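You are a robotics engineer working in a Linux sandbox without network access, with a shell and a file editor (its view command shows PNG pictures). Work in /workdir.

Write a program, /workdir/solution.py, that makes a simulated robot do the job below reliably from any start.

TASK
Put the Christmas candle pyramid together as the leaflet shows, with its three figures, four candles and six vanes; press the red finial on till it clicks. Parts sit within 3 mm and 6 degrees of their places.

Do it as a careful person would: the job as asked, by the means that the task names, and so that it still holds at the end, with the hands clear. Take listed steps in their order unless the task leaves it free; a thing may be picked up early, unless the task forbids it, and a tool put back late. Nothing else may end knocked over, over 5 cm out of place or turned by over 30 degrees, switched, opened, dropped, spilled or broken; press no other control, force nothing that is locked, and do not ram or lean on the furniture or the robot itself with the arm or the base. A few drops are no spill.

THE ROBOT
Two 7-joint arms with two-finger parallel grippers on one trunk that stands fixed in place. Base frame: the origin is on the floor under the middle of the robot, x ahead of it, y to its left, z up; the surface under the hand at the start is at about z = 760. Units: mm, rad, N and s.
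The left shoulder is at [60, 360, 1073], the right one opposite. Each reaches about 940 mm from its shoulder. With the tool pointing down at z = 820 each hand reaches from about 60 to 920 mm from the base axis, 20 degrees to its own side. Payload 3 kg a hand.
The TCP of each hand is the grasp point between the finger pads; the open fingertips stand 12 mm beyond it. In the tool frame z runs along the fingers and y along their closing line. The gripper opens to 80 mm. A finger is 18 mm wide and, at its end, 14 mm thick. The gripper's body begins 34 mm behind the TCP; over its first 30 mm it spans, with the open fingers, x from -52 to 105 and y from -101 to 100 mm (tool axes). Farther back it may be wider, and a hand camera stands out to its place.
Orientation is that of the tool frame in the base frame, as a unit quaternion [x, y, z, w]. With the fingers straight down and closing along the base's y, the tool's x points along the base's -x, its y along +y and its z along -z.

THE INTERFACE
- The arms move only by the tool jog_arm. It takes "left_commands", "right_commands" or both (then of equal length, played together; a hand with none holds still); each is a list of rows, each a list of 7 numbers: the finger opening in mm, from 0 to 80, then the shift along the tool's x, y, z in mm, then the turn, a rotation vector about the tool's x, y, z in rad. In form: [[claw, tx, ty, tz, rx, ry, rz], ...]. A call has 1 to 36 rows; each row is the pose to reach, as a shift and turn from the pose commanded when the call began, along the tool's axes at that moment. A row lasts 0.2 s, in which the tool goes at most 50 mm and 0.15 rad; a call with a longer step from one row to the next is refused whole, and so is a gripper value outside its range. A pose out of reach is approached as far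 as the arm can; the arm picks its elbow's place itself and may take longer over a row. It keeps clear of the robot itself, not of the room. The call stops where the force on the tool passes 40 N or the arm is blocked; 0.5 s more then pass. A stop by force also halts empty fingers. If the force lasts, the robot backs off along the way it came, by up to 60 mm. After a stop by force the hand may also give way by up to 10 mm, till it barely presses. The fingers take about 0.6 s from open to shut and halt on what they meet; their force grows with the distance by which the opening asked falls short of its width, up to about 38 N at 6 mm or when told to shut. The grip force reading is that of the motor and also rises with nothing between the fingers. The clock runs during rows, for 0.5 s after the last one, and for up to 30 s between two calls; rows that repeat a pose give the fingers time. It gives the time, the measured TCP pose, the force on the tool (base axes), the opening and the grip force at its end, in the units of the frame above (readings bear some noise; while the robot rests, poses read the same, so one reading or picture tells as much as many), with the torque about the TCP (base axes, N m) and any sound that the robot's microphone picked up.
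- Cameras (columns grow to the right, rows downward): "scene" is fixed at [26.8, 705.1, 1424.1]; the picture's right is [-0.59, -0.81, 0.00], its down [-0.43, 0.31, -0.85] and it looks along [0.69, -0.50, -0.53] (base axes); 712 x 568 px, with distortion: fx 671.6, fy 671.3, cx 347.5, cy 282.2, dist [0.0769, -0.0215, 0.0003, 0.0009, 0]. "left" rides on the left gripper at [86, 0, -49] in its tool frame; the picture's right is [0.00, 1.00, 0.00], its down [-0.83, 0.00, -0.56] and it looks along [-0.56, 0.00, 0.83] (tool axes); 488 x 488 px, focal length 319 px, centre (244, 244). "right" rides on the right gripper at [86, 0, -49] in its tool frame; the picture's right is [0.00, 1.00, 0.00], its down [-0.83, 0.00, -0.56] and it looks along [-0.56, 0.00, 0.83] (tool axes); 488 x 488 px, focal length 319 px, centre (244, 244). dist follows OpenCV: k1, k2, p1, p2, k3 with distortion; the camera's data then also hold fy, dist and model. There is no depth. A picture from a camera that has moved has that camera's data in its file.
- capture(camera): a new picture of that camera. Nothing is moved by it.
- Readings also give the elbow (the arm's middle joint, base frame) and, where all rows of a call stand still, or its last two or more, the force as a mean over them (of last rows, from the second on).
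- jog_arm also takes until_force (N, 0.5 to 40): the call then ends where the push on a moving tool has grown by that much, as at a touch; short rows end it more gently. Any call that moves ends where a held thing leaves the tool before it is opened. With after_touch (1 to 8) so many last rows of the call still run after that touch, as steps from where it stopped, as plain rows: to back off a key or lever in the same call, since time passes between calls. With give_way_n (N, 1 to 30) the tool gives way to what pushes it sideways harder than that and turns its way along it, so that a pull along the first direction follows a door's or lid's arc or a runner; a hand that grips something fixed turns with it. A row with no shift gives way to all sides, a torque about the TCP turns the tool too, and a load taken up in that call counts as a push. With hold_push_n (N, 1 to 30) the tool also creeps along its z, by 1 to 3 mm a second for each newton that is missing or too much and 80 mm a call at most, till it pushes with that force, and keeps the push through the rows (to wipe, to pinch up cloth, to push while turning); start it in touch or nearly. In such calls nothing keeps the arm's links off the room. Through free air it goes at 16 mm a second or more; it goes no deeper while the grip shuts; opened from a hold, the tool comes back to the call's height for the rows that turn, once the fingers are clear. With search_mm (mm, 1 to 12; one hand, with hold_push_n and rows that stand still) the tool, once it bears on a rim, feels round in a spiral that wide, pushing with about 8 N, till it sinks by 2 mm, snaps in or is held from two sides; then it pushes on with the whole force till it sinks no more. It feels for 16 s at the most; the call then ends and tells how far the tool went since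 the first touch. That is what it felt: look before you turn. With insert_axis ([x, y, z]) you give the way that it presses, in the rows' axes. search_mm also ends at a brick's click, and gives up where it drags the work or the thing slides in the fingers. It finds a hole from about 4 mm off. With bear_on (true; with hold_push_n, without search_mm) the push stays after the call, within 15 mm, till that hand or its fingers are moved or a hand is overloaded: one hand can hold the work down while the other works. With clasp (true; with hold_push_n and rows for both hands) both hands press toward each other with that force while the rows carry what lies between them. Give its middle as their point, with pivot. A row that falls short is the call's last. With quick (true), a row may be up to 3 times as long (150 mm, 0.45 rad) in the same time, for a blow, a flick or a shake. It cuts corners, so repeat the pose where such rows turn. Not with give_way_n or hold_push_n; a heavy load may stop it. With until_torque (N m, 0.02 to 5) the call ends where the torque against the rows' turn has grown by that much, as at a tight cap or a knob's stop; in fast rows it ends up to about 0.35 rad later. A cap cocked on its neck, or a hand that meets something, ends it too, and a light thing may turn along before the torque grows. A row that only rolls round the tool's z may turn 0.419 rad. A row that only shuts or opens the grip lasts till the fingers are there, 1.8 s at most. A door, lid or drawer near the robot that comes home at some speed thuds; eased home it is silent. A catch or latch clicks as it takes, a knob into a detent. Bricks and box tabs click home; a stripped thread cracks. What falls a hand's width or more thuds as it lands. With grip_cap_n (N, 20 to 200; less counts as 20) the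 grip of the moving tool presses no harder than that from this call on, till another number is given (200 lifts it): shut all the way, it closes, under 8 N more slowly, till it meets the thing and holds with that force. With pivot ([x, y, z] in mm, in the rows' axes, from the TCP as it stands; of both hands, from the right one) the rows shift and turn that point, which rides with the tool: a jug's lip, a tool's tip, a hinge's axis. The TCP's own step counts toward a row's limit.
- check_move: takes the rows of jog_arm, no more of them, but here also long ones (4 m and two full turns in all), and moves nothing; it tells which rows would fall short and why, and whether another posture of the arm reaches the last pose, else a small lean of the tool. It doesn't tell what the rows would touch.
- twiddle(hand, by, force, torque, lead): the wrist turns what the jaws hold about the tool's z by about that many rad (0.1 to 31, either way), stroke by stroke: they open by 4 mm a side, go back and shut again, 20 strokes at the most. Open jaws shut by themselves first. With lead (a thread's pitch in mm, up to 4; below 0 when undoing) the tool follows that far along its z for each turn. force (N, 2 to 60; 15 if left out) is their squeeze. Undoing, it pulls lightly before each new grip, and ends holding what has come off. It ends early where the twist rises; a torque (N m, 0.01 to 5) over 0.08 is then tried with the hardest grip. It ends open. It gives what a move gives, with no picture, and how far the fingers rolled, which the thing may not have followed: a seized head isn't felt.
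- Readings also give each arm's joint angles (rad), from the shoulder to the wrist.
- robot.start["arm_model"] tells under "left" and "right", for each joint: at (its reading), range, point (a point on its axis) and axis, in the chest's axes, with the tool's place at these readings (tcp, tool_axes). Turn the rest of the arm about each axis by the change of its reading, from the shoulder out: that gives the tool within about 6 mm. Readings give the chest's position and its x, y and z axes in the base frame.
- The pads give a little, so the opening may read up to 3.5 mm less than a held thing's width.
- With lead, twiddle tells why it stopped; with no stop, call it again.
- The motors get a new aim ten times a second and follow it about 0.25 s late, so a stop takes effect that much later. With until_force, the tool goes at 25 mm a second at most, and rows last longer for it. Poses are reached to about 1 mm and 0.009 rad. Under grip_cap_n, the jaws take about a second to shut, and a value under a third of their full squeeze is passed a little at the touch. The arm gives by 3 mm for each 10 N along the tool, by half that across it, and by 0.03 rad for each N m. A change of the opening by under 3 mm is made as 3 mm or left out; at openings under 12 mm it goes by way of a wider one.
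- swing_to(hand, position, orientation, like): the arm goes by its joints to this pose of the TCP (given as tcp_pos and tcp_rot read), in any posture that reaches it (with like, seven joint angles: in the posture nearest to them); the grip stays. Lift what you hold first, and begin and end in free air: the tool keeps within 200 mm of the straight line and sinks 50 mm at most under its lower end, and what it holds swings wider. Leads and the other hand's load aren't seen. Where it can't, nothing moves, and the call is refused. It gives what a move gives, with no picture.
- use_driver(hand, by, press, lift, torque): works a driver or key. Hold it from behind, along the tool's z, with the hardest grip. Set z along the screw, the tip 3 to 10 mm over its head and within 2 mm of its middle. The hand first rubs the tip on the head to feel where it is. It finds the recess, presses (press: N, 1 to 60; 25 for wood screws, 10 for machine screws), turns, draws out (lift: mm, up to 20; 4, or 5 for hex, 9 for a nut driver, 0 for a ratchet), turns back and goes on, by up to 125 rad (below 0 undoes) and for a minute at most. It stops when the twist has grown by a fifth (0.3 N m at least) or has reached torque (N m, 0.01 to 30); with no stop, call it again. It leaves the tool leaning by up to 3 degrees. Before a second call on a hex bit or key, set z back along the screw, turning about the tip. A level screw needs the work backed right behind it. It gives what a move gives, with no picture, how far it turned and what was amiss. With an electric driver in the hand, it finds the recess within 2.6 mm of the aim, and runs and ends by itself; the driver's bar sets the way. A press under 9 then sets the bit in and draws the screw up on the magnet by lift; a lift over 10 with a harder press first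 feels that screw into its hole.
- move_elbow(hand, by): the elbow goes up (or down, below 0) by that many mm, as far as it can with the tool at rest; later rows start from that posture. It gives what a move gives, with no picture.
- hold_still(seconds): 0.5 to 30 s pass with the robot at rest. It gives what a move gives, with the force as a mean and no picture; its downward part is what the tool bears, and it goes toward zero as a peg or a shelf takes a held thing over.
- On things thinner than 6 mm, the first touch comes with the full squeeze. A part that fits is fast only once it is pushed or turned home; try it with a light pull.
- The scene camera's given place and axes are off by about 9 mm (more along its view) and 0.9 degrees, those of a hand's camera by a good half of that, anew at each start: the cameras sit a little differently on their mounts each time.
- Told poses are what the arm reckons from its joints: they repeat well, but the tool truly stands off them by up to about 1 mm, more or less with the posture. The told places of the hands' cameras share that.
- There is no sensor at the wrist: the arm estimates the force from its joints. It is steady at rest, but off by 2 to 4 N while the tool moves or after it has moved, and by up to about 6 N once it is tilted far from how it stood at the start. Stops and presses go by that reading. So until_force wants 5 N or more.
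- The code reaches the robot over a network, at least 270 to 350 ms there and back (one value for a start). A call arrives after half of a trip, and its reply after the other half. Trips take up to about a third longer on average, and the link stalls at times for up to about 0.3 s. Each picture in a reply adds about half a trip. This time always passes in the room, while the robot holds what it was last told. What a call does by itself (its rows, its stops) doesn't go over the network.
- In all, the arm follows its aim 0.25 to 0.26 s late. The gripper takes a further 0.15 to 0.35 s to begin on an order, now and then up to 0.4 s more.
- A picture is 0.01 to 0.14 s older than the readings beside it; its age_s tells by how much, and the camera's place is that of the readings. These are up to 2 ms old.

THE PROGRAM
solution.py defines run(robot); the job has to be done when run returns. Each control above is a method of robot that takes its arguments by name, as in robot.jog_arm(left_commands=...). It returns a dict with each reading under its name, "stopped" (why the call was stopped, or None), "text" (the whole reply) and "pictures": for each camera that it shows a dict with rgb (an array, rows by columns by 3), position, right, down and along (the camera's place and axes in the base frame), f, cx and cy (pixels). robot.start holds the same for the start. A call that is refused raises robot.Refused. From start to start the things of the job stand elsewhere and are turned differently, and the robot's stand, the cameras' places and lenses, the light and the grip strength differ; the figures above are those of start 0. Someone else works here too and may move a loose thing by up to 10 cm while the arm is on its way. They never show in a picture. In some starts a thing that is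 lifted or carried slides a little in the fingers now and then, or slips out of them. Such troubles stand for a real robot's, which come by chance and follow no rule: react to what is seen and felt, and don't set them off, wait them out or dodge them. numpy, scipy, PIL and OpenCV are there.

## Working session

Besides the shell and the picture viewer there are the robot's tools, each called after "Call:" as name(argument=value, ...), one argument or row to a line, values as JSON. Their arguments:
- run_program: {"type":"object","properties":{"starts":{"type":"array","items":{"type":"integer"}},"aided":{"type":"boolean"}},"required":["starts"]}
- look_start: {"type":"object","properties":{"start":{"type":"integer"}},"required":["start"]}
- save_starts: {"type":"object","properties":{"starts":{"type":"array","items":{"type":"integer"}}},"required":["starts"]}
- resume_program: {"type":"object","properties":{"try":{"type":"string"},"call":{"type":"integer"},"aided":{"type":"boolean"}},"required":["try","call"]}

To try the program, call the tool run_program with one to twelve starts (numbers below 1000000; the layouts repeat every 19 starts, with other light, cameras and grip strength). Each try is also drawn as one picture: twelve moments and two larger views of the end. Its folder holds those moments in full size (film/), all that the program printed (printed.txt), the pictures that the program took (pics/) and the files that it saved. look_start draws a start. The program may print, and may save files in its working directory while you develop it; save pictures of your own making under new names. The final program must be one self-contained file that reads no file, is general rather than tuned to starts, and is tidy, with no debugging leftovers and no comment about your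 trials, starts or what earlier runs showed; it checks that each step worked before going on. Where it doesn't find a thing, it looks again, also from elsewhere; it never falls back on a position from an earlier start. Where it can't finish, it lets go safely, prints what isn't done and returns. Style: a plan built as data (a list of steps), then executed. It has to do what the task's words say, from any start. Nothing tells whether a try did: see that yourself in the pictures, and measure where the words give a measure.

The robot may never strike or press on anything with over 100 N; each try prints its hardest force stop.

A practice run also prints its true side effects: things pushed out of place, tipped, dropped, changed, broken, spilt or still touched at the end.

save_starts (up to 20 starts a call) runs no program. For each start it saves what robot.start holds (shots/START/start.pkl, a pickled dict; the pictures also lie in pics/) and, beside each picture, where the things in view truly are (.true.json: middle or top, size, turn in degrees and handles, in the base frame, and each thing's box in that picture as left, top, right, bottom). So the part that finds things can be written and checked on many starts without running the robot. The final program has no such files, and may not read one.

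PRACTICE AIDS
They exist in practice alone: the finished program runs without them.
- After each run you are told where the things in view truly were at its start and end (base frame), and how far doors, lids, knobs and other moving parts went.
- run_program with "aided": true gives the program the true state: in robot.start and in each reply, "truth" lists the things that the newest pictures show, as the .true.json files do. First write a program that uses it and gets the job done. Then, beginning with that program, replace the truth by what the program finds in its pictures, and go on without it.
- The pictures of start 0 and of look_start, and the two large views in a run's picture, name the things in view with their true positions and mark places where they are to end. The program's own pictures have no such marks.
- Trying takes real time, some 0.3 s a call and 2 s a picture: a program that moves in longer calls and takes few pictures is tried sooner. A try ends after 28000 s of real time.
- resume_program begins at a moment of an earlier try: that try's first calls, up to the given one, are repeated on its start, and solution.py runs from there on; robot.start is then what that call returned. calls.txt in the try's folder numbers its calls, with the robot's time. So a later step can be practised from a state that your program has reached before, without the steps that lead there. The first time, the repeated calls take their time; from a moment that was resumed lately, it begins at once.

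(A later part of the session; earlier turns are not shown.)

```bash
cd /workdir; ls; cp -r src tmp/src_ctx11; wc -l src/*; cat build.sh
```

```text
ba.py
build.sh
c1.py
c2.py
c3.py
c4.py
c5.py
c6.py
c7.py
cal_t.py
cal_t2.py
dev.json
devlib.py
dv.py
dv2.py
ed.py
eng.py
f1.py
f2.py
f3.py
f4.py
f5.py
fin1.py
lens_t.py
lp.py
m1.py
m2.py
m3.py
m4.py
p1.py
p2.py
p3.py
p4.py
p5.py
pics
pk.py
py
runs
shots
solution.py
src
start0
t1.py
t2.py
t3.py
tmp
tools_montage.py
v1.py
v2.py
   207 src/a_geom.py
   165 src/b_fit.py
    37 src/base0.py
   196 src/c_parts.py
   215 src/d_find.py
    23 src/e1.py
    46 src/e2.py
   233 src/e_arm.py
   273 src/f_room.py
   164 src/g_survey.py
   422 src/h_plan.py
   271 src/i_work.py
   286 src/j_job.py
    38 src/kin.py
   195 src/z_dev.py
  2771 total
#!/bin/bash
# usage: build.sh [final]
cd /workdir
cat src/a_geom.py src/b_fit.py src/c_parts.py src/d_find.py src/e_arm.py src/f_room.py $(ls src/g_*.py src/h_*.py src/i_*.py src/j_*.py 2>/dev/null) > eng.py
if [ "$1" = final ]; then cp eng.py solution.py; else (cat eng.py src/z_dev.py; echo "CFG = $(cat dev.json)") > solution.py; fi
```

```bash
cd /workdir; cat src/h_plan.py
```

```text
# ---------------------------------------------------------------- choosing arms and grips

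HAND_OVER = 4.0
HOVER = 3.5
MEETING_SPOTS = list(itertools.product((590, 640), (-180, -60, 60, 180, 300), (880, 990)))


def openings(grip):
    return [min(80.0, max(13.0, grip.span + spare)) for spare in (16, 10, 6)]


def crowding(gap):
    return 2.5 / (gap + 0.8) if gap > 0 else np.inf


def shunning(thing, tools):
    """The cost of tool poses that are like those at which something has gone wrong with the thing."""
    cost = np.zeros(tools.shape[:-2])
    for miss in thing.misses:
        alike = np.abs(np.einsum('...ij,ij->...j', tools[..., :3, :3], miss.tool[:3, :3]))[..., 1:].min(-1) > 0.93
        cost += 3 * (alike & (np.linalg.norm(tools[..., :3, 3] - miss.tool[:3, 3], axis=-1) < 12))
    return cost


class Hold:
    """An arm's grip on a thing at some pose, and how the hand gets there and away.

    The open hand passes the gate. With the thing it passes the pose straight above, and the outlet."""

    def __init__(self, arm, thing, grip, pose, tool, joints):
        self.arm, self.thing, self.grip, self.pose, self.tool, self.joints = arm, thing, grip, pose, tool, joints
        self.opening = self.gate = self.above = self.outlet = None

    def find_opening(self, space):
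        """Finds how wide the fingers may open here; gives the cost."""
        if space.hand_gap(self.tool, openings(self.grip)[-1], True, 1) < 0 or space.arm_gap(self.arm.side, self.joints) < 3:
            return np.inf
        space = Space(space.bodies + [(self.thing.shape, self.pose)])
        cost, self.opening = min((crowding(space.hand_gap(self.tool, opening, reach=10)) + 0.35 * k, opening)
                                 for k, opening in enumerate(openings(self.grip)))
        return cost

    def find_gate(self, space):
        """Finds the way for the open hand, if there is one."""
        space = Space(space.bodies + [(self.thing.shape, self.pose)])
        self.gate = way_out(space, self.arm.side, self.tool, self.joints, self.opening, least=40)
        return self.gate

    def find_outlet(self, space, rise=None):
        """Finds the way for the hand with the thing in it, which first rises so far or else till it is free."""
        load = apply(inv(self.grip.settled), self.thing.shape.skin(4))
        if space.gap(apply(self.tool, load), reach=0) < space.gap(apply(self.pose, self.thing.shape.skin(4)), reach=0) - 6:
            return None
        for height in np.arange(3, 60, 3) if rise is None else np.linspace(0, rise, 6)[1:]:
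            self.above = shift(0, 0, height) @ self.tool
            if space.hand_gap(self.above, self.grip.width, reach=3) < 0:
                return None
            if rise is None and space.gap(apply(self.above, load), reach=5) > 2:
                break
        self.outlet = way_out(space, self.arm.side, self.above, self.joints, self.grip.width, load)
        return self.outlet

    def bodies(self):
        """The room that the arm needs for all this."""
        stations = [(self.tool, self.joints), self.gate] + [self.outlet] * bool(self.outlet)
        return [body for tool, joints in stations for body in arm_bodies(self.arm.side, joints, tool, self.opening)]


class Holds:
    """An arm's grips on a thing at any of some poses. A cost is only a lower bound until that hold is checked."""

    def __init__(self, bodies, arm, thing, poses, grips, rise=None, penalties=0.0, spins=None):
        self.space, self.arm, self.thing, self.grips, self.rise, self.checked = Space(bodies), arm, thing, grips, rise, {}
        finer = (0, 2.5, 5, 7.5) if thing.kind.round and len(grips) == 1 else (0,)
        spins = spins or [spin @ turn('z', angle) for spin in thing.kind.spins for angle in finer]
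        self.poses = np.array([pose @ spin for pose in poses for spin in spins])
        self.tools = self.poses @ np.array([grip.pose for grip in grips])[:, None]
        tools = self.tools.reshape(-1, 4, 4)
        likely = (within_reach(arm.side, tools) & self.space.screen(tools, 0, 2)).reshape(len(grips), -1)
        self.joints, self.costs = np.zeros((*likely.shape, 7)), np.full(likely.shape, np.inf)
        self.joints[likely], self.costs[likely] = postures(arm.side, self.tools[likely], samples=48)
        self.costs = (0.5 * self.costs + np.repeat(np.broadcast_to(penalties, len(poses)), len(spins))
                      + np.array([[grip.cost / 2 + sum(miss.grip is grip for miss in thing.misses)] for grip in grips])
                      + shunning(thing, self.tools))
        if rise:
            self.costs += np.maximum(np.degrees(np.arccos(np.clip(-self.tools[..., 2, 2], -1, 1))) - thing.kind.lean, 0) / 4

    def best(self, g):
        """The best hold with a grip, or None if checking has changed the costs."""
        k = self.costs[g].argmin()
        hold = self.checked.get((g, k))
        if hold is None:
            hold = self.checked[g, k] = Hold(self.arm, self.thing, self.grips[g], self.poses[k], self.tools[g, k],
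                                             self.joints[g, k])
            self.costs[g, k] += hold.find_opening(self.space)
            return None
        if not hold.outlet and not (hold.find_gate(self.space) and hold.find_outlet(self.space, self.rise)):
            self.costs[g, k] = np.inf
            return None
        return hold


class InHand:
    """A hold that an arm already has."""

    def __init__(self, arm, thing, grip):
        self.arm, self.thing, self.grips, self.costs = arm, thing, [grip], np.zeros((1, 1))

    def best(self, _):
        return self


@functools.lru_cache(maxsize=None)
def offerings(side):
    """Tool poses over the table at which an arm can easily offer a thing, with their joint angles and costs."""
    tools = np.array([shift(*spot) @ turn('z', azimuth) @ turn('y', slope) @ turn('z', roll) for spot in MEETING_SPOTS
                      for azimuth in range(0, 360, 20) for slope in range(70, 171, 20) for roll in range(0, 360, 30)])
    tools = tools[(tools[:, 2, :3] @ KNUCKLES.T).min(1) + tools[:, 2, 3] > TABLE + 70]
    joints, costs = postures(side, tools, samples=24)
    costs = 0.5 * costs + (tools[:, 2, 3] - 880) / 200 + (640 - tools[:, 0, 3]) / 120
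    best = np.argsort(costs)[:6000:3]
    return tools[best], joints[best], costs[best]


class Meetings:
    """The ways to pass a thing from one of some grips to any grip of the other hand; costs are as with Holds."""

    def __init__(self, bodies, source, taker):
        self.bodies, self.source, self.taker, self.thing = bodies, source, taker, source.thing
        self.costs = np.full((len(source.grips), len(self.thing.kind.grips)), HAND_OVER)
        self.screened, self.checked = {}, {}

    def best(self, a, b):
        """The giver's hold and the taker's, or None if checking has changed the costs."""
        if (a, b) in self.checked:
            return self.checked[a, b]
        kind, given = self.thing.kind, self.source.grips[a]
        spins = np.array(kind.spins[::3 if kind.round else 1])
        if a not in self.screened:
            tools = inv(given.settled) @ spins @ np.array([grip.pose for grip in kind.grips])[:, None]
            probes = np.array([np.vstack([KNUCKLES] + [(x, y, z) for x in (-8, 8) for z in (10, -5, -25) for y in
                                                       np.multiply((-1, 1), grip.width / 2 + 8)]) for grip in kind.grips])
            points = np.einsum('gsij,gpj->gspi', tools[..., :3, :3], probes) + tools[..., None, :3, 3]
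            gaps = hand_shape(round(given.width + 4)).gap(points.reshape(-1, 3), 12).reshape(points.shape[:3]).min(2)
            self.screened[a] = np.where(gaps > 2, np.minimum(gaps, 12) - tools[..., 2, 2], -np.inf)
            self.costs[a, gaps.max(1) <= 2] = np.inf
            return None
        cost, self.checked[a, b] = min(
            (self.meet(given, kind.grips[b], spins[k]) for k in np.argsort(-self.screened[a][b])[:2]
             if self.screened[a][b, k] > 0), key=lambda found: found[0])
        self.costs[a, b] += cost
        return None

    def meet(self, given, taken, spin):
        """The cost of passing between two grips, and the two holds."""
        giver, relative = self.source.arm, inv(given.settled) @ spin @ taken.pose
        if Space([(hand_shape(round(given.width)), np.eye(4))]).hand_gap(relative, openings(taken)[-1], reach=5) < 0.5:
            return np.inf, None
        tools, joints, costs = offerings(giver.side)
        others, efforts = postures(self.taker.side, tools @ relative, samples=24)
        costs = costs + shunning(self.thing, tools)
        space, load, tries = Space(self.bodies), apply(inv(given.settled), self.thing.shape.skin(6)), 0
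        for k in np.argsort(costs + 0.5 * efforts)[:150]:
            if efforts[k] == np.inf or tries == 3:
                break
            if (space.lets_pass(giver.side, joints[k], given.width, load)
                    and space.lets_pass(self.taker.side, others[k], taken.width)):
                pose, tries = tools[k] @ inv(given.settled), tries + 1
                give = Hold(giver, self.thing, given, pose, tools[k], joints[k])
                take = Hold(self.taker, self.thing, taken, pose @ spin, tools[k] @ relative, others[k])
                spaces = [Space(self.bodies + arm_bodies(hold.arm.side, hold.joints, hold.tool, hold.grip.width))
                          for hold in (take, give)]
                cost = give.find_opening(spaces[0]) + take.find_opening(spaces[1])
                if cost < np.inf and give.find_gate(spaces[0]) and take.find_gate(spaces[1]):
                    return cost / 2 + max(0.0, costs[k] + 0.5 * efforts[k] - 2) / 2, (give, take)
        return np.inf, None


def buried(bench, thing):
    """Does another loose part lie over the thing?"""
    others = [(other.shape, other.pose) for other in bench.things if other is not thing and other.kind.grips]
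    points = apply(thing.pose, thing.shape.skin(4))
    gaps = [Space(others).gap(points + height * UP, reach=3) for height in (0, 4, 8, 14, 22, 32)]
    return min(gaps) < min(gaps[0], 0) - 0.5


PAD_ZONE = np.array([(-8.85, 8.85), (-5.1, 12.0)])


def slants(thing, count):
    """Random tool poses from above, each with some point of the thing between its pads."""
    tools = np.tile(np.eye(4), (count, 1, 1))
    angles = RANDOM.uniform((0, 115, -35), (360, 245, 35), (count, 3))
    tools[:, :3, :3] = Rotation.from_euler('ZYX', angles, degrees=True).as_matrix()
    tools[:, :3, 3] = (RANDOM.choice(apply(thing.pose, thing.shape.skin(1.5)), count)
                       - np.einsum('nij,nj->ni', tools[:, :3, :3], RANDOM.uniform((-5, 0, 0), (5, 0, 10), (count, 3))))
    return tools


def rough_grips(thing, tools):
    """The grips that these tool poses give: where the pads meet opposite spots, or a thin plate that they square up."""
    poses, skin = inv(thing.pose) @ tools, thing.shape.skin(1.5)
    points = ((skin - poses[:, None, :3, 3]) @ poses[:, :3, :3]).astype(np.float32)
    across, y = points[..., ::2], points[..., 1]
    depth = np.minimum(across - PAD_ZONE[:, 0], PAD_ZONE[:, 1] - across).min(2)
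    high, low = np.where(depth > 0, y, -99).max(1), np.where(depth > 0, y, 99).min(1)
    span, y = high - low, y - (high + low)[:, None] / 2

    def mean(values, chosen):
        return np.einsum('np,npk->nk', chosen / np.maximum(chosen.sum(1, keepdims=True), 1), values)

    touching = [(depth > 0) & (side * y > span[:, None] / 2 - 0.7) for side in (1, -1)]
    slope = np.linalg.norm(mean(across, touching[0]) - mean(across, touching[1]), axis=1) / np.maximum(span, 1)
    firm = np.min([np.where(spots, depth, 0).max(1) for spots in touching], axis=0)
    centre = mean(points, depth > 0)
    spread = (points - centre[:, None]) * (depth > 0)[..., None]
    sizes, axes = np.linalg.eigh(spread.transpose(0, 2, 1) @ spread / np.maximum((depth > 0).sum(1), 1)[:, None, None])
    normals = axes[:, :, 0] * np.sign(axes[:, 1:2, 0])
    skew = np.degrees(np.arccos(np.minimum(normals[:, 1], 1)))
    fouled = ((np.abs(across[..., 0]) < 11) & (across[..., 1] < -5.1) & (np.abs(y) > span[:, None] / 2 + 4)).any(1)
    thin, grips = (sizes[:, 0] < 1.1) & (sizes[:, 1] > 5) & (skew < 42), []
    for k in np.flatnonzero(~fouled & (span < 68) & (thin | (slope < 0.4) & (firm > 2.5) & (span > 5))):
        pose, lever = poses[k] @ shift(0, (high[k] + low[k]) / 2), np.linalg.norm(poses[k, :3, 3] - thing.shape.middle)
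        if thin[k]:
            square = from_vector(np.r_[centre[k], unit(np.cross((0, 1, 0), normals[k])) * np.radians(skew[k])])
            grips.append(Grip(pose, 1.9, 3 * (skew[k] / 40) ** 2 + 20 / sizes[k, 1], span[k],
                              poses[k] @ square @ shift(-centre[k, 0], 0, -centre[k, 2])))
        else:
            grips.append(Grip(pose, span[k], 2 + 12 * slope[k] + 10 / firm[k] + lever / 40))
    return grips


def socketed(bench, thing):
    """Does the thing stand in a hole, where a skew grip would jam it?"""
    return Space(bench.bodies([thing])).gap(apply(thing.pose, thing.shape.skin(4)), reach=0) < -3


def best_holds(sources, limit):
    """The holds of some sources that cost less than the limit, the cheapest first and each unlike those before."""
    while sources:
        source = min(sources, key=lambda source: source.costs.min())
        if source.costs.min() > limit:
            return
        hold = source.best(source.costs.min(1).argmin())
        if hold:
            yield hold
            source.costs[(np.einsum('gkij,ij->gkj', source.tools[..., :3, :3], hold.tool[:3, :3]).min(-1) > 0.94)
                         & (np.linalg.norm(source.tools[..., :3, 3] - hold.tool[:3, 3], axis=-1) < 12)] = np.inf


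def pickings(bench, things, count):
    """Each arm's holds on each of the things: with their usual grips, or with the best from so many random tool poses."""
    for thing, arm in itertools.product(things, bench.arms):
        holds = functools.partial(Holds, bench.bodies([thing]), arm, thing, [thing.pose], penalties=6 * buried(bench, thing))
        if not count:
            yield holds(thing.kind.grips)
        elif not socketed(bench, thing):
            tools = slants(thing, count)
            tools = tools[within_reach(arm.side, tools)]
            tools = tools[Space(bench.bodies([thing])).screen(tools, 14, 1)][:12000]
            grips = [grip for k in range(0, len(tools), 200) for grip in rough_grips(thing, tools[k:k + 200])]
            found = list(itertools.islice(best_holds([holds(grips, spins=[np.eye(4)])], 20), 8)) if grips else []
            if found:
                yield holds([hold.grip for hold in found], spins=[np.eye(4)])


def choose_any(bench, things):
    """The best hold for just picking one of the things up; the harder that is, the more grips are tried."""
    return next((hold for count, limit in ((0, 6), (40000, 10), (0, 30), (400000, 30))
                 for hold in best_holds(list(pickings(bench, things, count)), limit)), None)


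def search(ways, limit=30.0):
    """The cheapest of some ways, each as sources, meetings (or None) and targets; it checks as little as it can.

    Gives its cost and the holds for picking the thing up, for handing it over (or None) and for putting it in."""

    def cheapest(source, meetings, target):
        first, last = source.costs.min(1), target.costs.min(1)
        if meetings is None:
            return (first + last).min(), (first + last).argmin(), (first + last).argmin()
        totals = first[:, None] + meetings.costs + last
        return totals.min(), *np.unravel_index(totals.argmin(), totals.shape)

    queue = [(0.0, k) for k in range(len(ways))] + [(limit, -1)]
    while queue[0][0] < limit and sum(len(meetings.checked) for _, meetings, _ in ways if meetings) < 250:
        k = heapq.heappop(queue)[1]
        (source, meetings, target), (cost, a, b) = ways[k], cheapest(*ways[k])
        if cost <= queue[0][0]:
            pick = source.best(a)
            put = pick and (isinstance(target, Relay) or target.best(b))
            passing = put and meetings and meetings.best(a, b)
            if put and (not meetings or passing and target.best(b)):
                return cost, pick, passing, target.best(b)
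        heapq.heappush(queue, (cost, k))
    return None


def present_hold(thing):
    return InHand(thing.parent, thing, Grip(inv(thing.pose) @ thing.parent.pose, thing.parent.width + 1))


def choose(bench, things, seats, rise, penalties=0.0, count=0):
    """The best way to bring one of the things to one of the seats, straight down from so high.

    Given a count, it is picked up with one of so many random grips, and then passed on once or twice."""
    bodies, held = bench.bodies(things if len(things) == 1 else ()), things[0].parent in bench.arms
    sources = [present_hold(things[0])] if held else list(pickings(bench, things, count))
    places = {arm: Holds(bodies, arm, things[0], seats, sources[0].grips if arm is things[0].parent else things[0].kind.grips,
                         rise, penalties) for arm in bench.arms}
    relays = {arm: Relay(bodies, arm, places[bench.other(arm)]) for arm in bench.arms}
    ways = []
    for source in sources:
        taker = bench.other(source.arm)
        meetings = Meetings(bodies, source, taker)
        ways += [(source, meetings, relays[taker]) if count else (source, None, places[source.arm]),
                 (source, meetings, places[taker])]
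    return search(ways)


class Relay:
    """The grips of an arm from which the other one can take a thing back and put it in; costs are as with Holds."""

    def __init__(self, bodies, arm, places):
        self.bodies, self.arm, self.places, self.checked = bodies, arm, places, {}
        self.costs = np.array([[grip.cost / 2 + 2 * HAND_OVER] for grip in places.grips])

    def best(self, g):
        if g not in self.checked:
            source = InHand(self.arm, self.places.thing, self.places.grips[g])
            self.checked[g] = search([(source, Meetings(self.bodies, source, self.places.arm), self.places)], 14.0)
            self.costs[g] += 0 if self.checked[g] else np.inf
        return self.checked[g]


def choose_relay(bench, thing, seats, rise):
    """A way to give a held thing to the other hand so that this one can take it back with a better grip."""
    source, bodies, other = present_hold(thing), bench.bodies(), bench.other(thing.parent)
    places = Holds(bodies, source.arm, thing, seats, thing.kind.grips, rise)
    return search([(source, Meetings(bodies, source, other), Relay(bodies, other, places))])


def choose_crank(bench, host, degrees):
    """The best hold on a thing in the host for turning that by so much, and the holds along the way."""
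    riders = [thing for thing in bench.things if thing.parent is host]
    fixed = bench.bodies(riders + [host])
    sources = [Holds(bench.bodies([rider]), arm, rider, [rider.pose], rider.kind.grips)
               for rider in riders for arm in bench.arms if not arm.held]
    moves = [host.pose @ turn('z', angle) @ inv(host.pose) for angle in np.linspace(0, degrees, int(abs(degrees) / 6) + 2)]
    while True:
        source = min(sources, key=lambda source: source.costs.min())
        if source.costs.min() > 12:
            raise Trouble(f'there is no way to turn the {host.kind.name}')
        g, k = np.unravel_index(source.costs.argmin(), source.costs.shape)
        arc = [source.best(g)]
        if not arc[0]:
            continue
        source.costs[g, k], (hold,) = np.inf, arc
        for move in moves[1:]:
            (joints,), (cost,) = postures(hold.arm.side, move @ hold.tool, arc[-1].joints)
            if (cost > 6 or np.abs(joints - arc[-1].joints).max() > 0.35
                    or Space(fixed).hand_gap(move @ hold.tool, hold.opening, reach=3) < 1):
                break
            arc.append(Hold(hold.arm, hold.thing, hold.grip, move @ hold.pose, move @ hold.tool, joints))
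        else:
            space = Space(fixed + [(thing.shape, moves[-1] @ thing.pose) for thing in riders + [host] if thing is not hold.thing])
            if arc[-1].find_opening(space) < np.inf and arc[-1].find_gate(space):
                return hold, arc


def free_spots(bench, thing, lay):
    """Poses in which a thing could lie so on the table or a mat, well clear of all else, the handiest first."""
    mats, middle = bench.all_of(MAT), bench.all_of(BASE)[0].middle
    others = Space([(other.shape, other.pose) for other in bench.things if other is not thing and other.kind is not MAT])
    yaws, found = [0] if thing.kind.round and lay[2, 2] > 0.99 else range(0, 360, 45), []
    for x, y, yaw in itertools.product((600, 640, 680), range(-420, 421, 60), yaws):
        pose = shift(x, middle[1] + y, TABLE) @ turn('z', yaw) @ shift(*-apply(lay, thing.shape.middle)[:2]) @ lay
        points = apply(pose, thing.shape.skin(12))
        over = np.min([mat.shape.gap(apply(inv(mat.pose), points * (1, 1, 0) + (0, 0, TABLE + 5))) for mat in mats], axis=0)
        if (over.max() < -4 or over.min() > 8) and points[:, 0].min() > NEAR + 25:
            pose = shift(0, 0, 10 * (over.max() < 0)) @ pose
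            room = others.gap(apply(pose, thing.shape.skin(12)), reach=70)
            if room > 25:
                found.append((abs(middle[1] + y) / 300 - room / 40, len(found), pose))
    return [pose for _, _, pose in sorted(found)]


@contextlib.contextmanager
def supposing(thing, parent, pose):
    """Lets a thing be somewhere else while a plan is tried out."""
    before = dict(vars(thing))
    thing.put(parent, pose)
    try:
        yield
    finally:
        vars(thing).update(before)


def ways_down(bench, thing):
    """Ways to set a held thing down, each unlike those before."""
    for lay in thing.kind.lays:
        spots = free_spots(bench, thing, lay)
        for _ in range(8):
            way = spots and choose(bench, [thing], spots[:60], HOVER, np.arange(len(spots[:60])) / 30)
            if not way:
                spots = spots[60:]
                continue
            yield way
            down = way[3].pose
            spots = [spot for spot in spots if distance(spot, down) > 130
                     or apart(thing.kind, shift(*down[:3, 3] - spot[:3, 3]) @ spot, down) > 5]


def choose_detour(bench, thing, seats, rise):
    """A way to set a held thing down so that it can then be taken to one of the seats."""
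    for way in ways_down(bench, thing):
        with supposing(thing, None, way[3].pose):
            if choose(bench, [thing], seats, rise):
                return way
    return None
```

```bash
cd /workdir; cat src/i_work.py
```

```text
# ---------------------------------------------------------------- picking up, handing over and putting in

IN_HAND = (1.5, 0.3, 1.5, 1.5, 3, 1.5)
SEATED = (0.5, 0.5, 0.5, 0.5, 0.5, 3)
GLIMPSED = 0.42
BACKLASH = 1.3


def agreement(pictures, things):
    """The share of the things' edges that the pictures bear out; inner edges that don't show count for little."""
    found, sought = 0.0, 10.0
    for picture, shape, chain in sightings_of(pictures, things):
        _, pixels, normals = visible_edges(picture, shape, chain)
        if len(pixels):
            offset, clear = edge_offsets(picture, pixels, normals, 1.5)
            matched = clear * np.exp(-(offset / 1.1) ** 2)
            inner = picture.sample([pixels + 4 * normals, pixels - 4 * normals], outline_mask(picture, [(shape, chain)])).all(0)
            found, sought = found + matched.sum(), sought + np.where(inner, 0.3 + 0.7 * matched, 1).sum()
    return found / sought


def sightings_of(pictures, things):
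    return [(picture, shape, chain) for picture in pictures for shape, chain in picture.covers
            if any(chain[-1] is thing.rest for thing in things)]


def refit(pictures, things, arms=(), loosely=1.0, reach=3):
    """Corrects the poses of the things, and of the arms, by the pictures.

    Tells how well the first thing agrees with them, along with those of the others that sit on it."""
    free = [thing.play.trust(np.multiply(thing.slack, loosely if thing is things[0] else 1)) for thing in things]
    free += [arm.chain[0].trust((0.6, 0.1)) for arm in arms]
    fit(sightings_of(pictures, things), [each for each in (10, 8, 6, 4, 3, 2, 1.5, 1.5) if each <= reach])
    for guess in free:
        guess.trust(None)
    return agreement(pictures, [thing for thing in things if things[0] in (thing, thing.parent)])


def track(pictures, things, arms=(), nudges=()):
    """Refits the first of the things, which may have moved a little, e.g. by one of the nudges; else it is lost."""
    guesses, same = [thing.play for thing in things] + [arm.chain[0] for arm in arms], np.eye(4)
    before, start, results = [guess.pose for guess in guesses], things[0].pose, []
    for loosely, reach, nudge in [(1, 3, same), (1, 6, same), (3, 10, same)] + [(2, 10, nudge) for nudge in nudges]:
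        for guess, pose in zip(guesses, [before[0] @ nudge] + before[1:]):
            guess.pose = pose
        share = refit(pictures, things, arms, loosely, reach)
        share -= min(0.05, apart(things[0].kind, start, things[0].pose) / 200)
        results.append((share, [guess.pose for guess in guesses]))
        if len(results) > 1 and max(result[0] for result in results) > 0.7:
            break
    share, poses = max(results, key=lambda result: result[0])
    for guess, pose in zip(guesses, poses if share > things[0].plainness else before):
        guess.pose = pose
    if share <= things[0].plainness:
        raise Lost(things[0])


SLIDES = [shift(x, 0, z) @ turn('y', angle) for x, z, angle in (
    (6, 0, 0), (-6, 0, 0), (0, 0, 12), (0, 0, -12), (0, 6, 0), (0, -6, 0), (0, 12, 0), (0, 0, 25), (0, 0, -25))]
TWISTS = [turn('z', angle) for angle in (8, -8, 16, -16, 25, -25)]


@contextlib.contextmanager
def trying(*holds):
    """If something goes wrong with these holds, others are preferred from then on."""
    try:
        yield
    except Trouble:
        holds[0].thing.misses += holds
        raise


def make_room(bench, hold):
    """Parks the other arm if it is in the way of a hold."""
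    other = bench.other(hold.arm)
    if not Space(hold.bodies()).lets_pass(other.side, other.joints, other.width, bench.load(other)):
        bench.park(other)


def close_in(bench, hold, offset, helpers=()):
    """Brings the open hand from the gate round the thing, steering by pictures, and shuts it."""
    arm, thing, grip = hold.arm, hold.thing, hold.grip
    if arm.opening > hold.opening + 8:
        bench.clear_off(arm)
        arm.go(opening=hold.opening)
    bench.travel(arm, *hold.gate)
    pictures, away = [bench.look(helper) for helper in helpers], unit(hold.gate[0][:3, 3] - hold.tool[:3, 3])
    for back in (22, 0):
        pictures.append(bench.look(arm))
        track(pictures, [thing], [arm] if helpers else [])
        tool = thing.pose @ offset
        if distance(tool, hold.tool) > 7 or angle_between(tool, hold.tool) > 10:
            arm.line((hold.gate[0], 10))
            raise Trouble(f'the {thing.kind.name} lies otherwise than planned for')
        arm.go((shift(*back * away) @ tool, 9 if back else 5), opening=hold.opening, **{} if back else {'until_force': 10})
    short = distance(arm.pose, tool)
    if short < 4:
        arm.go(opening=0.0)
    if short >= 4 or not max(0.7, grip.width - 4.5) < arm.width < grip.span + 3:
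        width = arm.width
        let_go(hold)
        raise Trouble(f'the fingers stopped {short:.0f} mm short and {width:.0f} mm wide at the {thing.kind.name}')
    arm.held = thing
    thing.put(arm, arm.pose @ inv(grip.settled), arm.pose, IN_HAND)


def check_hold(bench, arm, nudges=()):
    track([bench.look(arm)], [arm.held], nudges=list(nudges) + SLIDES)


def pick(bench, hold):
    arm = hold.arm
    make_room(bench, hold)
    close_in(bench, hold, inv(hold.thing.pose) @ hold.tool)
    arm.line((shift(*hold.above[:3, 3] - hold.tool[:3, 3]) @ arm.pose, 4), (hold.outlet[0], 12))
    check_hold(bench, arm, [inv(hold.grip.pose) @ hold.grip.settled])


def let_go(hold):
    """Opens the hand and draws it back to the gate."""
    arm, away = hold.arm, hold.gate[0][:3, 3] - hold.tool[:3, 3]
    arm.held = None
    arm.line((shift(*12 * unit(away)) @ arm.pose, 5), (shift(*away) @ arm.pose, 12), opening=hold.opening)


def hand_over(bench, give, take):
    offset = inv(give.pose) @ take.tool
    make_room(bench, give)
    bench.travel(give.arm, give.tool, give.joints)
    close_in(bench, take, offset, [give.arm])
    let_go(give)
    check_hold(bench, take.arm)


def misfit(thing, seat):
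    """How far a thing is from a seat, in mm and degrees, and the spin of it that fits best."""
    spin = min(thing.kind.spins, key=lambda spin: angle_between(thing.pose, seat @ spin))
    if thing.kind.round:
        spin = spin @ turn('z', yaw_of(inv(seat @ spin) @ thing.pose))
    return distance(thing.pose, seat @ spin), angle_between(thing.pose, seat @ spin), spin


def seat_in(thing, host, seat, exactly=False):
    """From now on the thing rides on its host."""
    thing.put(host, seat if exactly else thing.pose @ inv(misfit(thing, seat)[2]), seat, SEATED)


def push_till_click(arm):
    """Pushes straight down, harder and harder, but no farther than a snap goes."""
    start = arm.pose
    for depth in (9, 13, 18, 24, 32):
        if arm.clicked or arm.go((shift(0, 0, -depth) @ start, 1.0), yields=50, until_force=30) or distance(start, arm.pose) > 6:
            break
    arm.go((arm.pose, 3), yields=50)


def press_home(arm):
    """Presses the held finial on; if it slides in the fingers instead, they take it by its cone. Tells whether it clicked."""
    finial, pose = arm.held, arm.held.pose
    push_till_click(arm)
    if not arm.clicked:
        arm.held = None
        arm.go((pose_of(arm.pose[:3, :3], apply(pose, (0, 0, 34))), 3), opening=arm.width + 7)
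        arm.go(opening=0.0)
        finial.put(arm, pose, arm.pose, IN_HAND)
        push_till_click(arm)
        arm.held = finial
    return arm.clicked


def place(bench, hold, step, host):
    """Lines the held thing up over its seat while the other camera watches, lowers it in and lets go."""
    arm, thing, watcher, (base,) = hold.arm, hold.thing, bench.other(hold.arm), bench.all_of(BASE)
    goal, lags = inv(host.pose) @ hold.pose, []
    seat = min(step.seats, key=lambda seat: np.linalg.norm(apply(seat, thing.shape.middle) - apply(goal, thing.shape.middle)))
    mouth = apply(host.pose @ seat, (0, 0, step.mouth))
    beside = [other for other in bench.things if other is not host and other.parent and other.parent not in bench.arms
              and (other.kind in step.guides or other.shape.gap(apply(inv(other.pose), [mouth]))[0] < 15)]

    def pose_at(height, guide=None):
        pose = host.pose @ shift(0, 0, height) @ goal
        if guide:
            axis = bench.all_of(guide)[0].pose
            pose[:3, 3] = apply(axis, (0, 0, (pose[2, 3] - axis[2, 3]) / axis[2, 2]))
        return pose

    def tool_at(height, guide=None):
        return pose_at(height, guide) @ inv(thing.pose) @ arm.pose

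    def measure():
        pictures = [bench.look(arm), bench.look(watcher)]
        track(pictures, [thing, host] + beside, bench.arms, SLIDES)
        return pictures

    def line_up(height, guide, lead):
        for _ in range(5):
            arm.line(*lead, (shift(1, 1, 4) @ tool_at(height, guide), 5), (tool_at(height + 1.5, guide), 2),
                     (tool_at(height, guide), 2), until_force=10)
            measure()
            lags.append(to_vector(inv(arm.told) @ arm.aim))
            arm.lag, lead = arm.told @ from_vector(np.mean(lags, axis=0)) @ inv(arm.told), []
            entry = apply(inv(goal) @ seat, (0, 0, step.mouth - step.depth - HOVER))
            off = apply(thing.pose, entry) - apply(pose_at(height, guide), entry)
            if np.linalg.norm(off[:2]) < step.within and abs(off[2]) < 1 and misfit(thing, host.pose @ seat)[1] < 0.8:
                return

    make_room(bench, hold)
    bench.travel(arm, *hold.outlet)
    skin = apply(shift(0, 0, step.depth + HOVER) @ hold.pose, thing.shape.skin(12))
    points = np.vstack([square_round(mouth, 8), square_round(mouth, 4), skin[np.linspace(0, len(skin) - 1, 8).astype(int)]])
    bench.watch(watcher, points, 150, [hold.tool @ CAMERA], hold.bodies(), [thing, host], 30)
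    if agreement(measure(), [base]) < GLIMPSED and host is base:
        raise Lost(base)
    for guide, height in step.guides.items():
        line_up(height + HOVER, guide, [(tool_at(step.rise, guide), 9)])
        arm.go((tool_at(height - 6, guide), 1.5), until_force=7)
    lead, arm.clicked = [], False
    for _ in range(step.tries):
        line_up(step.depth + HOVER, None, lead)
        arm.go((tool_at(max(step.depth - 3, 0)), 1.5), (tool_at(min(step.depth, 3) / 2), 4), (tool_at(-1.0), 1.2),
               until_force=7)
        measure()
        gap = misfit(thing, host.pose @ seat)[0]
        if gap <= step.short + step.snap and (not step.snap or press_home(arm)):
            break
        lead = [(shift(0, 0, step.depth + HOVER - gap) @ arm.pose, 3)]
    else:
        arm.line(*lead, (tool_at(step.rise + 3), 4), (hold.outlet[0], 12))
        raise Trouble(f'the {thing.kind.name} stopped {gap:.1f} mm short')
    seat_in(thing, host, host.pose @ seat, bool(step.snap))
    let_go(hold)
    measure()


def put_down(bench, hold):
    """Lays the held thing on the table."""
    arm, thing = hold.arm, hold.thing
    make_room(bench, hold)
    bench.travel(arm, *hold.outlet)
    check_hold(bench, arm)
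    tool = hold.pose @ inv(thing.pose) @ arm.pose
    arm.line((shift(0, 0, HOVER + 2) @ tool, 8))
    arm.go((shift(0, 0, -1) @ tool, 1.2), until_force=6)
    thing.put(None, thing.pose)
    let_go(hold)
    track([bench.look(arm)], [thing])


def riders_of(bench, host):
    return [thing for thing in bench.things if thing.parent is host]


def turn_by(bench, host, degrees):
    """Turns the turntable or the hub about the spindle, by a thing that sits in it."""
    degrees += BACKLASH * np.sign(degrees)
    hold, arc = choose_crank(bench, host, degrees)
    arm, rider = hold.arm, hold.thing
    seated = (host, rider.play, rider.rest, rider.slack)
    with trying(hold):
        make_room(bench, hold)
        make_room(bench, arc[-1])
        close_in(bench, hold, inv(rider.pose) @ hold.tool)
        rider.parent, rider.play, rider.rest, rider.slack = seated
        arm.held, start, tool = None, host.pose, arm.pose
        arm.go(*[(start @ turn('z', angle) @ inv(start) @ tool, 6) for angle in np.linspace(0, degrees, len(arc))[1:]],
               until_force=12)
        host.put(host.parent, start @ turn('z', yaw_of(arm.pose @ inv(tool))), start, host.slack)
        let_go(arc[-1])
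        track([bench.look(arm)], [host] + riders_of(bench, host), [arm], TWISTS)
```

```bash
cd /workdir; cat src/j_job.py
```

```text
# ---------------------------------------------------------------- the job

class Put:
    """Parts of some kind go straight down into the seats of their host, so deep.

    A part has to be lined up within so many mm; mouth is the height over the seat at which it is watched.
    It may end so many mm short and degrees askew, and needs a firm push over the last mm of its snap.
    Before that it may have to pass over guides, each at some height, from as high as rise."""

    def __init__(self, kind, host, seats, depth, within, mouth=None, askew=4.5, snap=0.0, guides=None, rise=None):
        self.kind, self.host, self.seats, self.depth, self.within = kind, host, seats, depth, within
        self.mouth, self.guides, self.rise = mouth or depth + 3, guides or {}, rise or depth + HOVER
        self.askew, self.snap, self.short, self.tries = askew, snap, 2.3, 3
        self.proud = self.short + depth / 50
        self.name, self.needed, self.patience = f'put a {kind.name} on the {host.name}', True, 6 + 2 * len(seats)

    def occupants(self, bench):
        """Each seat in the base frame, and the part that is in it or None."""
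        host = bench.all_of(self.host)[0]
        return [(seat, next((thing for thing in riders_of(bench, host) if thing.kind is self.kind and
                             np.linalg.norm(apply(seat, thing.shape.middle) - thing.middle) < 19), None))
                for seat in host.pose @ np.array(self.seats)]

    def free_seats(self, bench):
        return [seat for seat, thing in self.occupants(bench) if not thing]

    def loose(self, bench):
        return [thing for thing in bench.all_of(self.kind) if not thing.parent]

    def fits(self, thing, seat):
        """A part can't sink into its seat or shift much there, so what counts most is whether it stands proud."""
        gap, angle, spin = misfit(thing, seat)
        proud = thing.middle[2] - apply(seat @ spin, thing.shape.middle)[2]
        return proud <= self.proud and gap <= 5 and angle <= self.askew

    def check(self, bench):
        """A part that seems to sit badly is looked at again; it counts as loose while it does."""
        host = bench.all_of(self.host)[0]
        for k, (seat, thing) in enumerate([] if self.snap else self.occupants(bench)):
            if thing and not self.fits(thing, seat):
                track(look_closer(bench, thing.middle, 30, 170, 3, [thing]), [thing, host])
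                seat = host.pose @ self.seats[k]
                if not self.fits(thing, seat):
                    thing.put(None, thing.pose)
                    raise Trouble('the {} sits {:.1f} mm and {:.0f} degrees off'.format(thing.kind.name, *misfit(thing, seat)))
            for other in [] if thing else self.loose(bench):
                if self.fits(other, seat):
                    seat_in(other, host, seat)

    def choose(self, bench, things, count=0):
        """The best way to a free seat; those that are easy to reach are saved for the awkward parts that come last."""
        seats, middle = self.free_seats(bench), bench.all_of(BASE)[0].middle
        ease = [1.5 + 1.5 * unit((seat[:3, 3] - middle)[:2]) @ (-0.77, 0.64) for seat in seats]
        return choose(bench, things, seats, self.rise, np.subtract(ease, min(ease)), count)

    def turn_host(self, bench, things):
        """Turns the hub if that brings a free seat to where it can be reached; tells whether it did."""
        host = bench.all_of(self.host)[0]
        for degrees in (60, -60, 120, -120, 180) if self.host is HUB and riders_of(bench, host) else ():
            with supposing(host, host.parent, host.pose @ turn('z', degrees)):
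                way = self.choose(bench, things)
            if way:
                turn_by(bench, host, np.clip(degrees, -60, 60))
                return True
        return False

    def fetch(self, bench):
        """Picks up a part; one that sits badly in a seat comes first."""
        things, seats = self.loose(bench), self.free_seats(bench)
        things = [thing for thing in things if any(distance(thing.pose, seat) < 20 for seat in seats)] or things
        way = self.choose(bench, things)
        if way or not self.turn_host(bench, things):
            way = way or self.kind is VANE and self.choose(bench, things, 30000)
            hold = way[1] if way else choose_any(bench, things)
            if not hold:
                search_for(bench, RANDOM.choice(things))
                raise Trouble(f'the {self.kind.name} could not be picked up as it seemed to lie')
            with trying(hold):
                pick(bench, hold)

    def deliver(self, bench, thing):
        """Puts the held part in, or else passes it on or lays it down for a better grip."""
        way, seats = self.choose(bench, [thing]), self.free_seats(bench)
        if way and not way[2]:
            with trying(way[3]):
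                return place(bench, way[3], self, bench.all_of(self.host)[0])
        for detour in (choose_relay, choose_detour) if self.kind is VANE else (choose_detour, choose_relay):
            way = way or detour(bench, thing, seats, self.rise)
        if way:
            with trying(*way[2] or way[3:]):
                hand_over(bench, *way[2]) if way[2] else put_down(bench, way[3])
        elif not self.turn_host(bench, [thing]):
            set_down(bench, thing.parent)
            raise Lost(thing, 'had to be put down, as there was no way on with this grip')

    def advance(self, bench):
        """Does the next thing toward this step; tells whether it is done."""
        self.check(bench)
        if not self.free_seats(bench):
            return True
        held = [arm.held for arm in bench.arms if arm.held]
        self.deliver(bench, held[0]) if held else self.fetch(bench)
        return False


class Turn:
    """The turntable or the hub is turned to stand as the leaflet shows it."""

    def __init__(self, kind):
        self.kind, self.name, self.needed, self.patience = kind, f'turn the {kind.name} as drawn', False, 2

    def advance(self, bench):
        host, base = bench.all_of(self.kind)[0], bench.all_of(BASE)[0]
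        degrees = min((yaw_of(inv(host.pose @ spin) @ base.pose) for spin in self.kind.spins), key=abs)
        if abs(degrees) > 2.5:
            turn_by(bench, host, np.clip(degrees, -60, 60))
        return abs(degrees) <= 2.5


class LookOver:
    """The whole pyramid is looked at from both sides, so that the later steps can put right what has shifted."""

    name, needed, patience = 'look the pyramid over', False, 1

    def advance(self, bench):
        pictures = []
        for arm in bench.arms:
            bench.park(bench.other(arm))
            for height, elevation in ((50, 20), (190, 45)):
                points = square_round(bench.all_of(BASE)[0].middle + height * UP, 60)
                bench.watch(arm, points, 280, [picture.pose for picture in pictures], but=bench.things, elevation=elevation)
                pictures.append(bench.look(arm))
        for host in bench.all_of(TURNTABLE) + bench.all_of(HUB):
            with contextlib.suppress(Lost):
                track(pictures, [host] + riders_of(bench, host), nudges=TWISTS)
        for thing in list(bench.things):
            if thing.parent and thing.kind in (SPRUCE, BEAR, CANDLE, VANE):
                try:
                    track(pictures, [thing])
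                except Lost:
                    find_again(bench, thing)
        return True


FIGURE_SEATS = [recess @ shift(0, 0, -6) @ turn('z', 90) for recess in RECESSES]
PUT_SPRUCES = [Put(SPRUCE, TURNTABLE, [seat], depth=6, within=0.3) for seat in FIGURE_SEATS[1:]]
PUT_BEAR = Put(BEAR, TURNTABLE, FIGURE_SEATS[:1], depth=6, within=0.3, askew=5)
PUT_CANDLES = [Put(CANDLE, BASE, [CUPS[k] @ shift(0, 0, 0.8)], depth=13.2, within=0.6) for k in (0, 3, 2, 1)]
PUT_VANES = Put(VANE, HUB, SLOTS, depth=14.7, within=0.5, mouth=3, askew=7.5)
PLAN = [
    Put(TURNTABLE, BASE, [shift(0, 0, 22) @ turn('z', 120)], depth=0, within=0.5),
    Put(SPINDLE, BASE, [shift(0, 0, 6)], depth=46, within=0.9),
    *PUT_SPRUCES,
    Turn(TURNTABLE),
    PUT_BEAR,
    *[Put(PILLAR, BASE, [seat @ shift(0, 0, -11)], depth=11, within=0.6) for seat in PILLAR_HOLES],
    Put(BEAM, BASE, [shift(0, 0, 148)], depth=11, within=0.3, guides={SPINDLE: 30}, rise=70),
    *PUT_CANDLES,
    Put(HUB, SPINDLE, [shift(0, 0, 172.4)], depth=35.6, within=0.45),
    PUT_VANES,
    Put(FINIAL, SPINDLE, [shift(0, 0, 199)], depth=9, within=0.35, snap=2),
    LookOver(),
    *PUT_SPRUCES, PUT_BEAR, *PUT_CANDLES, PUT_VANES,
    Turn(HUB),
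    Turn(TURNTABLE),
]


def set_down(bench, arm):
    """Lays down what a hand holds: as planned if there is a way, and else as it hangs, till it touches."""
    thing = arm.held
    for way in itertools.islice(ways_down(bench, thing), 4):
        if not way[2]:
            with contextlib.suppress(Trouble):
                return put_down(bench, way[3])
    if arm.held:
        bench.clear_off(arm)
        hangs = [turn('z', yaw) @ pose for pose in (pose_of(arm.pose[:3, :3], (0, 0, 0)), DOWN) for yaw in (0, 45, -45, 90, -90)]
        tools = np.array([shift(*spot[:2, 3], TABLE + 130) @ hang for spot in free_spots(bench, thing, thing.kind.lays[0])[:40]
                          for hang in hangs if hang[2, 2] < -0.7]).reshape(-1, 4, 4)
        space, load, others = bench.space(arm), bench.load(arm), Space(bench.bodies()[1:])
        joints, costs = postures(arm.side, tools)
        for k in np.argsort(costs + np.arange(len(costs)) / 40)[:150]:
            if (costs[k] < np.inf and space.lets_pass(arm.side, joints[k], arm.width, load)
                    and others.hand_gap(shift(0, 0, -100) @ tools[k], arm.width + 25, True) > 0
                    and route(space, arm.side, arm.joints, joints[k], arm.width, load, MARGIN - 6)):
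                bench.travel(arm, tools[k], joints[k])
                break
        above = arm.pose
        arm.go((shift(0, 0, TABLE + 5 - above[2, 3]) @ above, 4), until_force=6)
        arm.held = None
        thing.put(None, thing.pose)
        arm.go((above, 10), opening=min(80.0, arm.width + 25))


def find_in_hand(bench, arm):
    """Looks from all sides at a thing that has moved in the fingers; tells whether it was made out."""
    bench.clear_off(arm)
    swings = [turn('y', angle) @ slide for angle in (0, 50, -50, 90, -90) for slide in SLIDES[:2] + SLIDES[4:6]]
    with contextlib.suppress(Trouble):
        pictures = bench.look_round(bench.other(arm), square_round(arm.pose[:3, 3], 25), 170, 2, [arm.held], 20)
        track(pictures + [bench.look(arm)], [arm.held], bench.arms, SLIDES + swings)
        return True
    return False


def search_for(bench, thing):
    """Searches all round the place where a thing was last seen, with the hands high enough to pass over it."""
    middle, slack, place_in_list = thing.middle, thing.slack if thing.kind is BASE else LOOSE, bench.things.index(thing)
    thing.put(None, thing.pose)
    bench.things.remove(thing)
    try:
        for arm in bench.arms:
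            with contextlib.suppress(Trouble):
                bench.clear_off(arm) if arm.held else bench.park(arm)
        bench.fixed.append(STREWN)
        pictures = look_closer(bench, np.r_[middle[:2], TABLE + 20], 100, 280, 3)
        (found,) = seek(bench, pictures, thing.kind, 1, middle[:2] - 140, middle[:2] + 140, thing.kind is not BASE)
        bench.things.remove(found)
        thing.put(None, found.pose, slack=slack)
    finally:
        bench.things.insert(place_in_list, thing)
        bench.fixed = [shape for shape in bench.fixed if shape is not STREWN]
        colour_maps.cache_clear()


def find_again(bench, thing):
    """Looks for a thing in the hand that held it, else where it was last seen, and else all round that place."""
    arm = thing.parent if thing.parent in bench.arms else None
    if arm and arm.width > 0.7:
        if find_in_hand(bench, arm):
            return
        set_down(bench, arm)
    elif arm:
        arm.held = None
    else:
        before = thing.pose
        with contextlib.suppress(Lost):
            track(look_closer(bench, thing.middle, thing.shape.radius, max(170, 2 * thing.shape.radius), but=[thing]), [thing])
            thing.plainness *= 0.85 if apart(thing.kind, before, thing.pose) < 4 else 1
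            return
    search_for(bench, thing)


def carry_out(bench, step):
    """Works at a step till it is done; what is lost on the way is searched for."""
    troubles, lost = 0, None
    for _ in range(12 * step.patience):
        try:
            if lost:
                find_again(bench, lost)
            lost = None
            if step.advance(bench):
                return
        except Trouble as trouble:
            print(f'{step.name}: {trouble}')
            troubles += 4 if lost else 1
            lost = trouble.thing if isinstance(trouble, Lost) else lost
            if troubles > step.patience:
                break
    raise Trouble(f'it could not {step.name}')


def stand_back(bench):
    for arm in bench.arms:
        with contextlib.suppress(Trouble):
            if arm.held:
                set_down(bench, arm)
        with contextlib.suppress(Trouble):
            bench.park(arm)


def run(robot):
    bench, undone = Bench(robot), list(PLAN)
    try:
        survey(bench)
        for step in PLAN:
            with contextlib.suppress(*[] if step.needed else [Trouble]):
                carry_out(bench, step)
                undone.remove(step)
    except Trouble as trouble:
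        print(f'Giving up: {trouble}')
    stand_back(bench)
    print('Not done: ' + '; '.join(step.name for step in undone) if undone else 'The pyramid is put together.')
```

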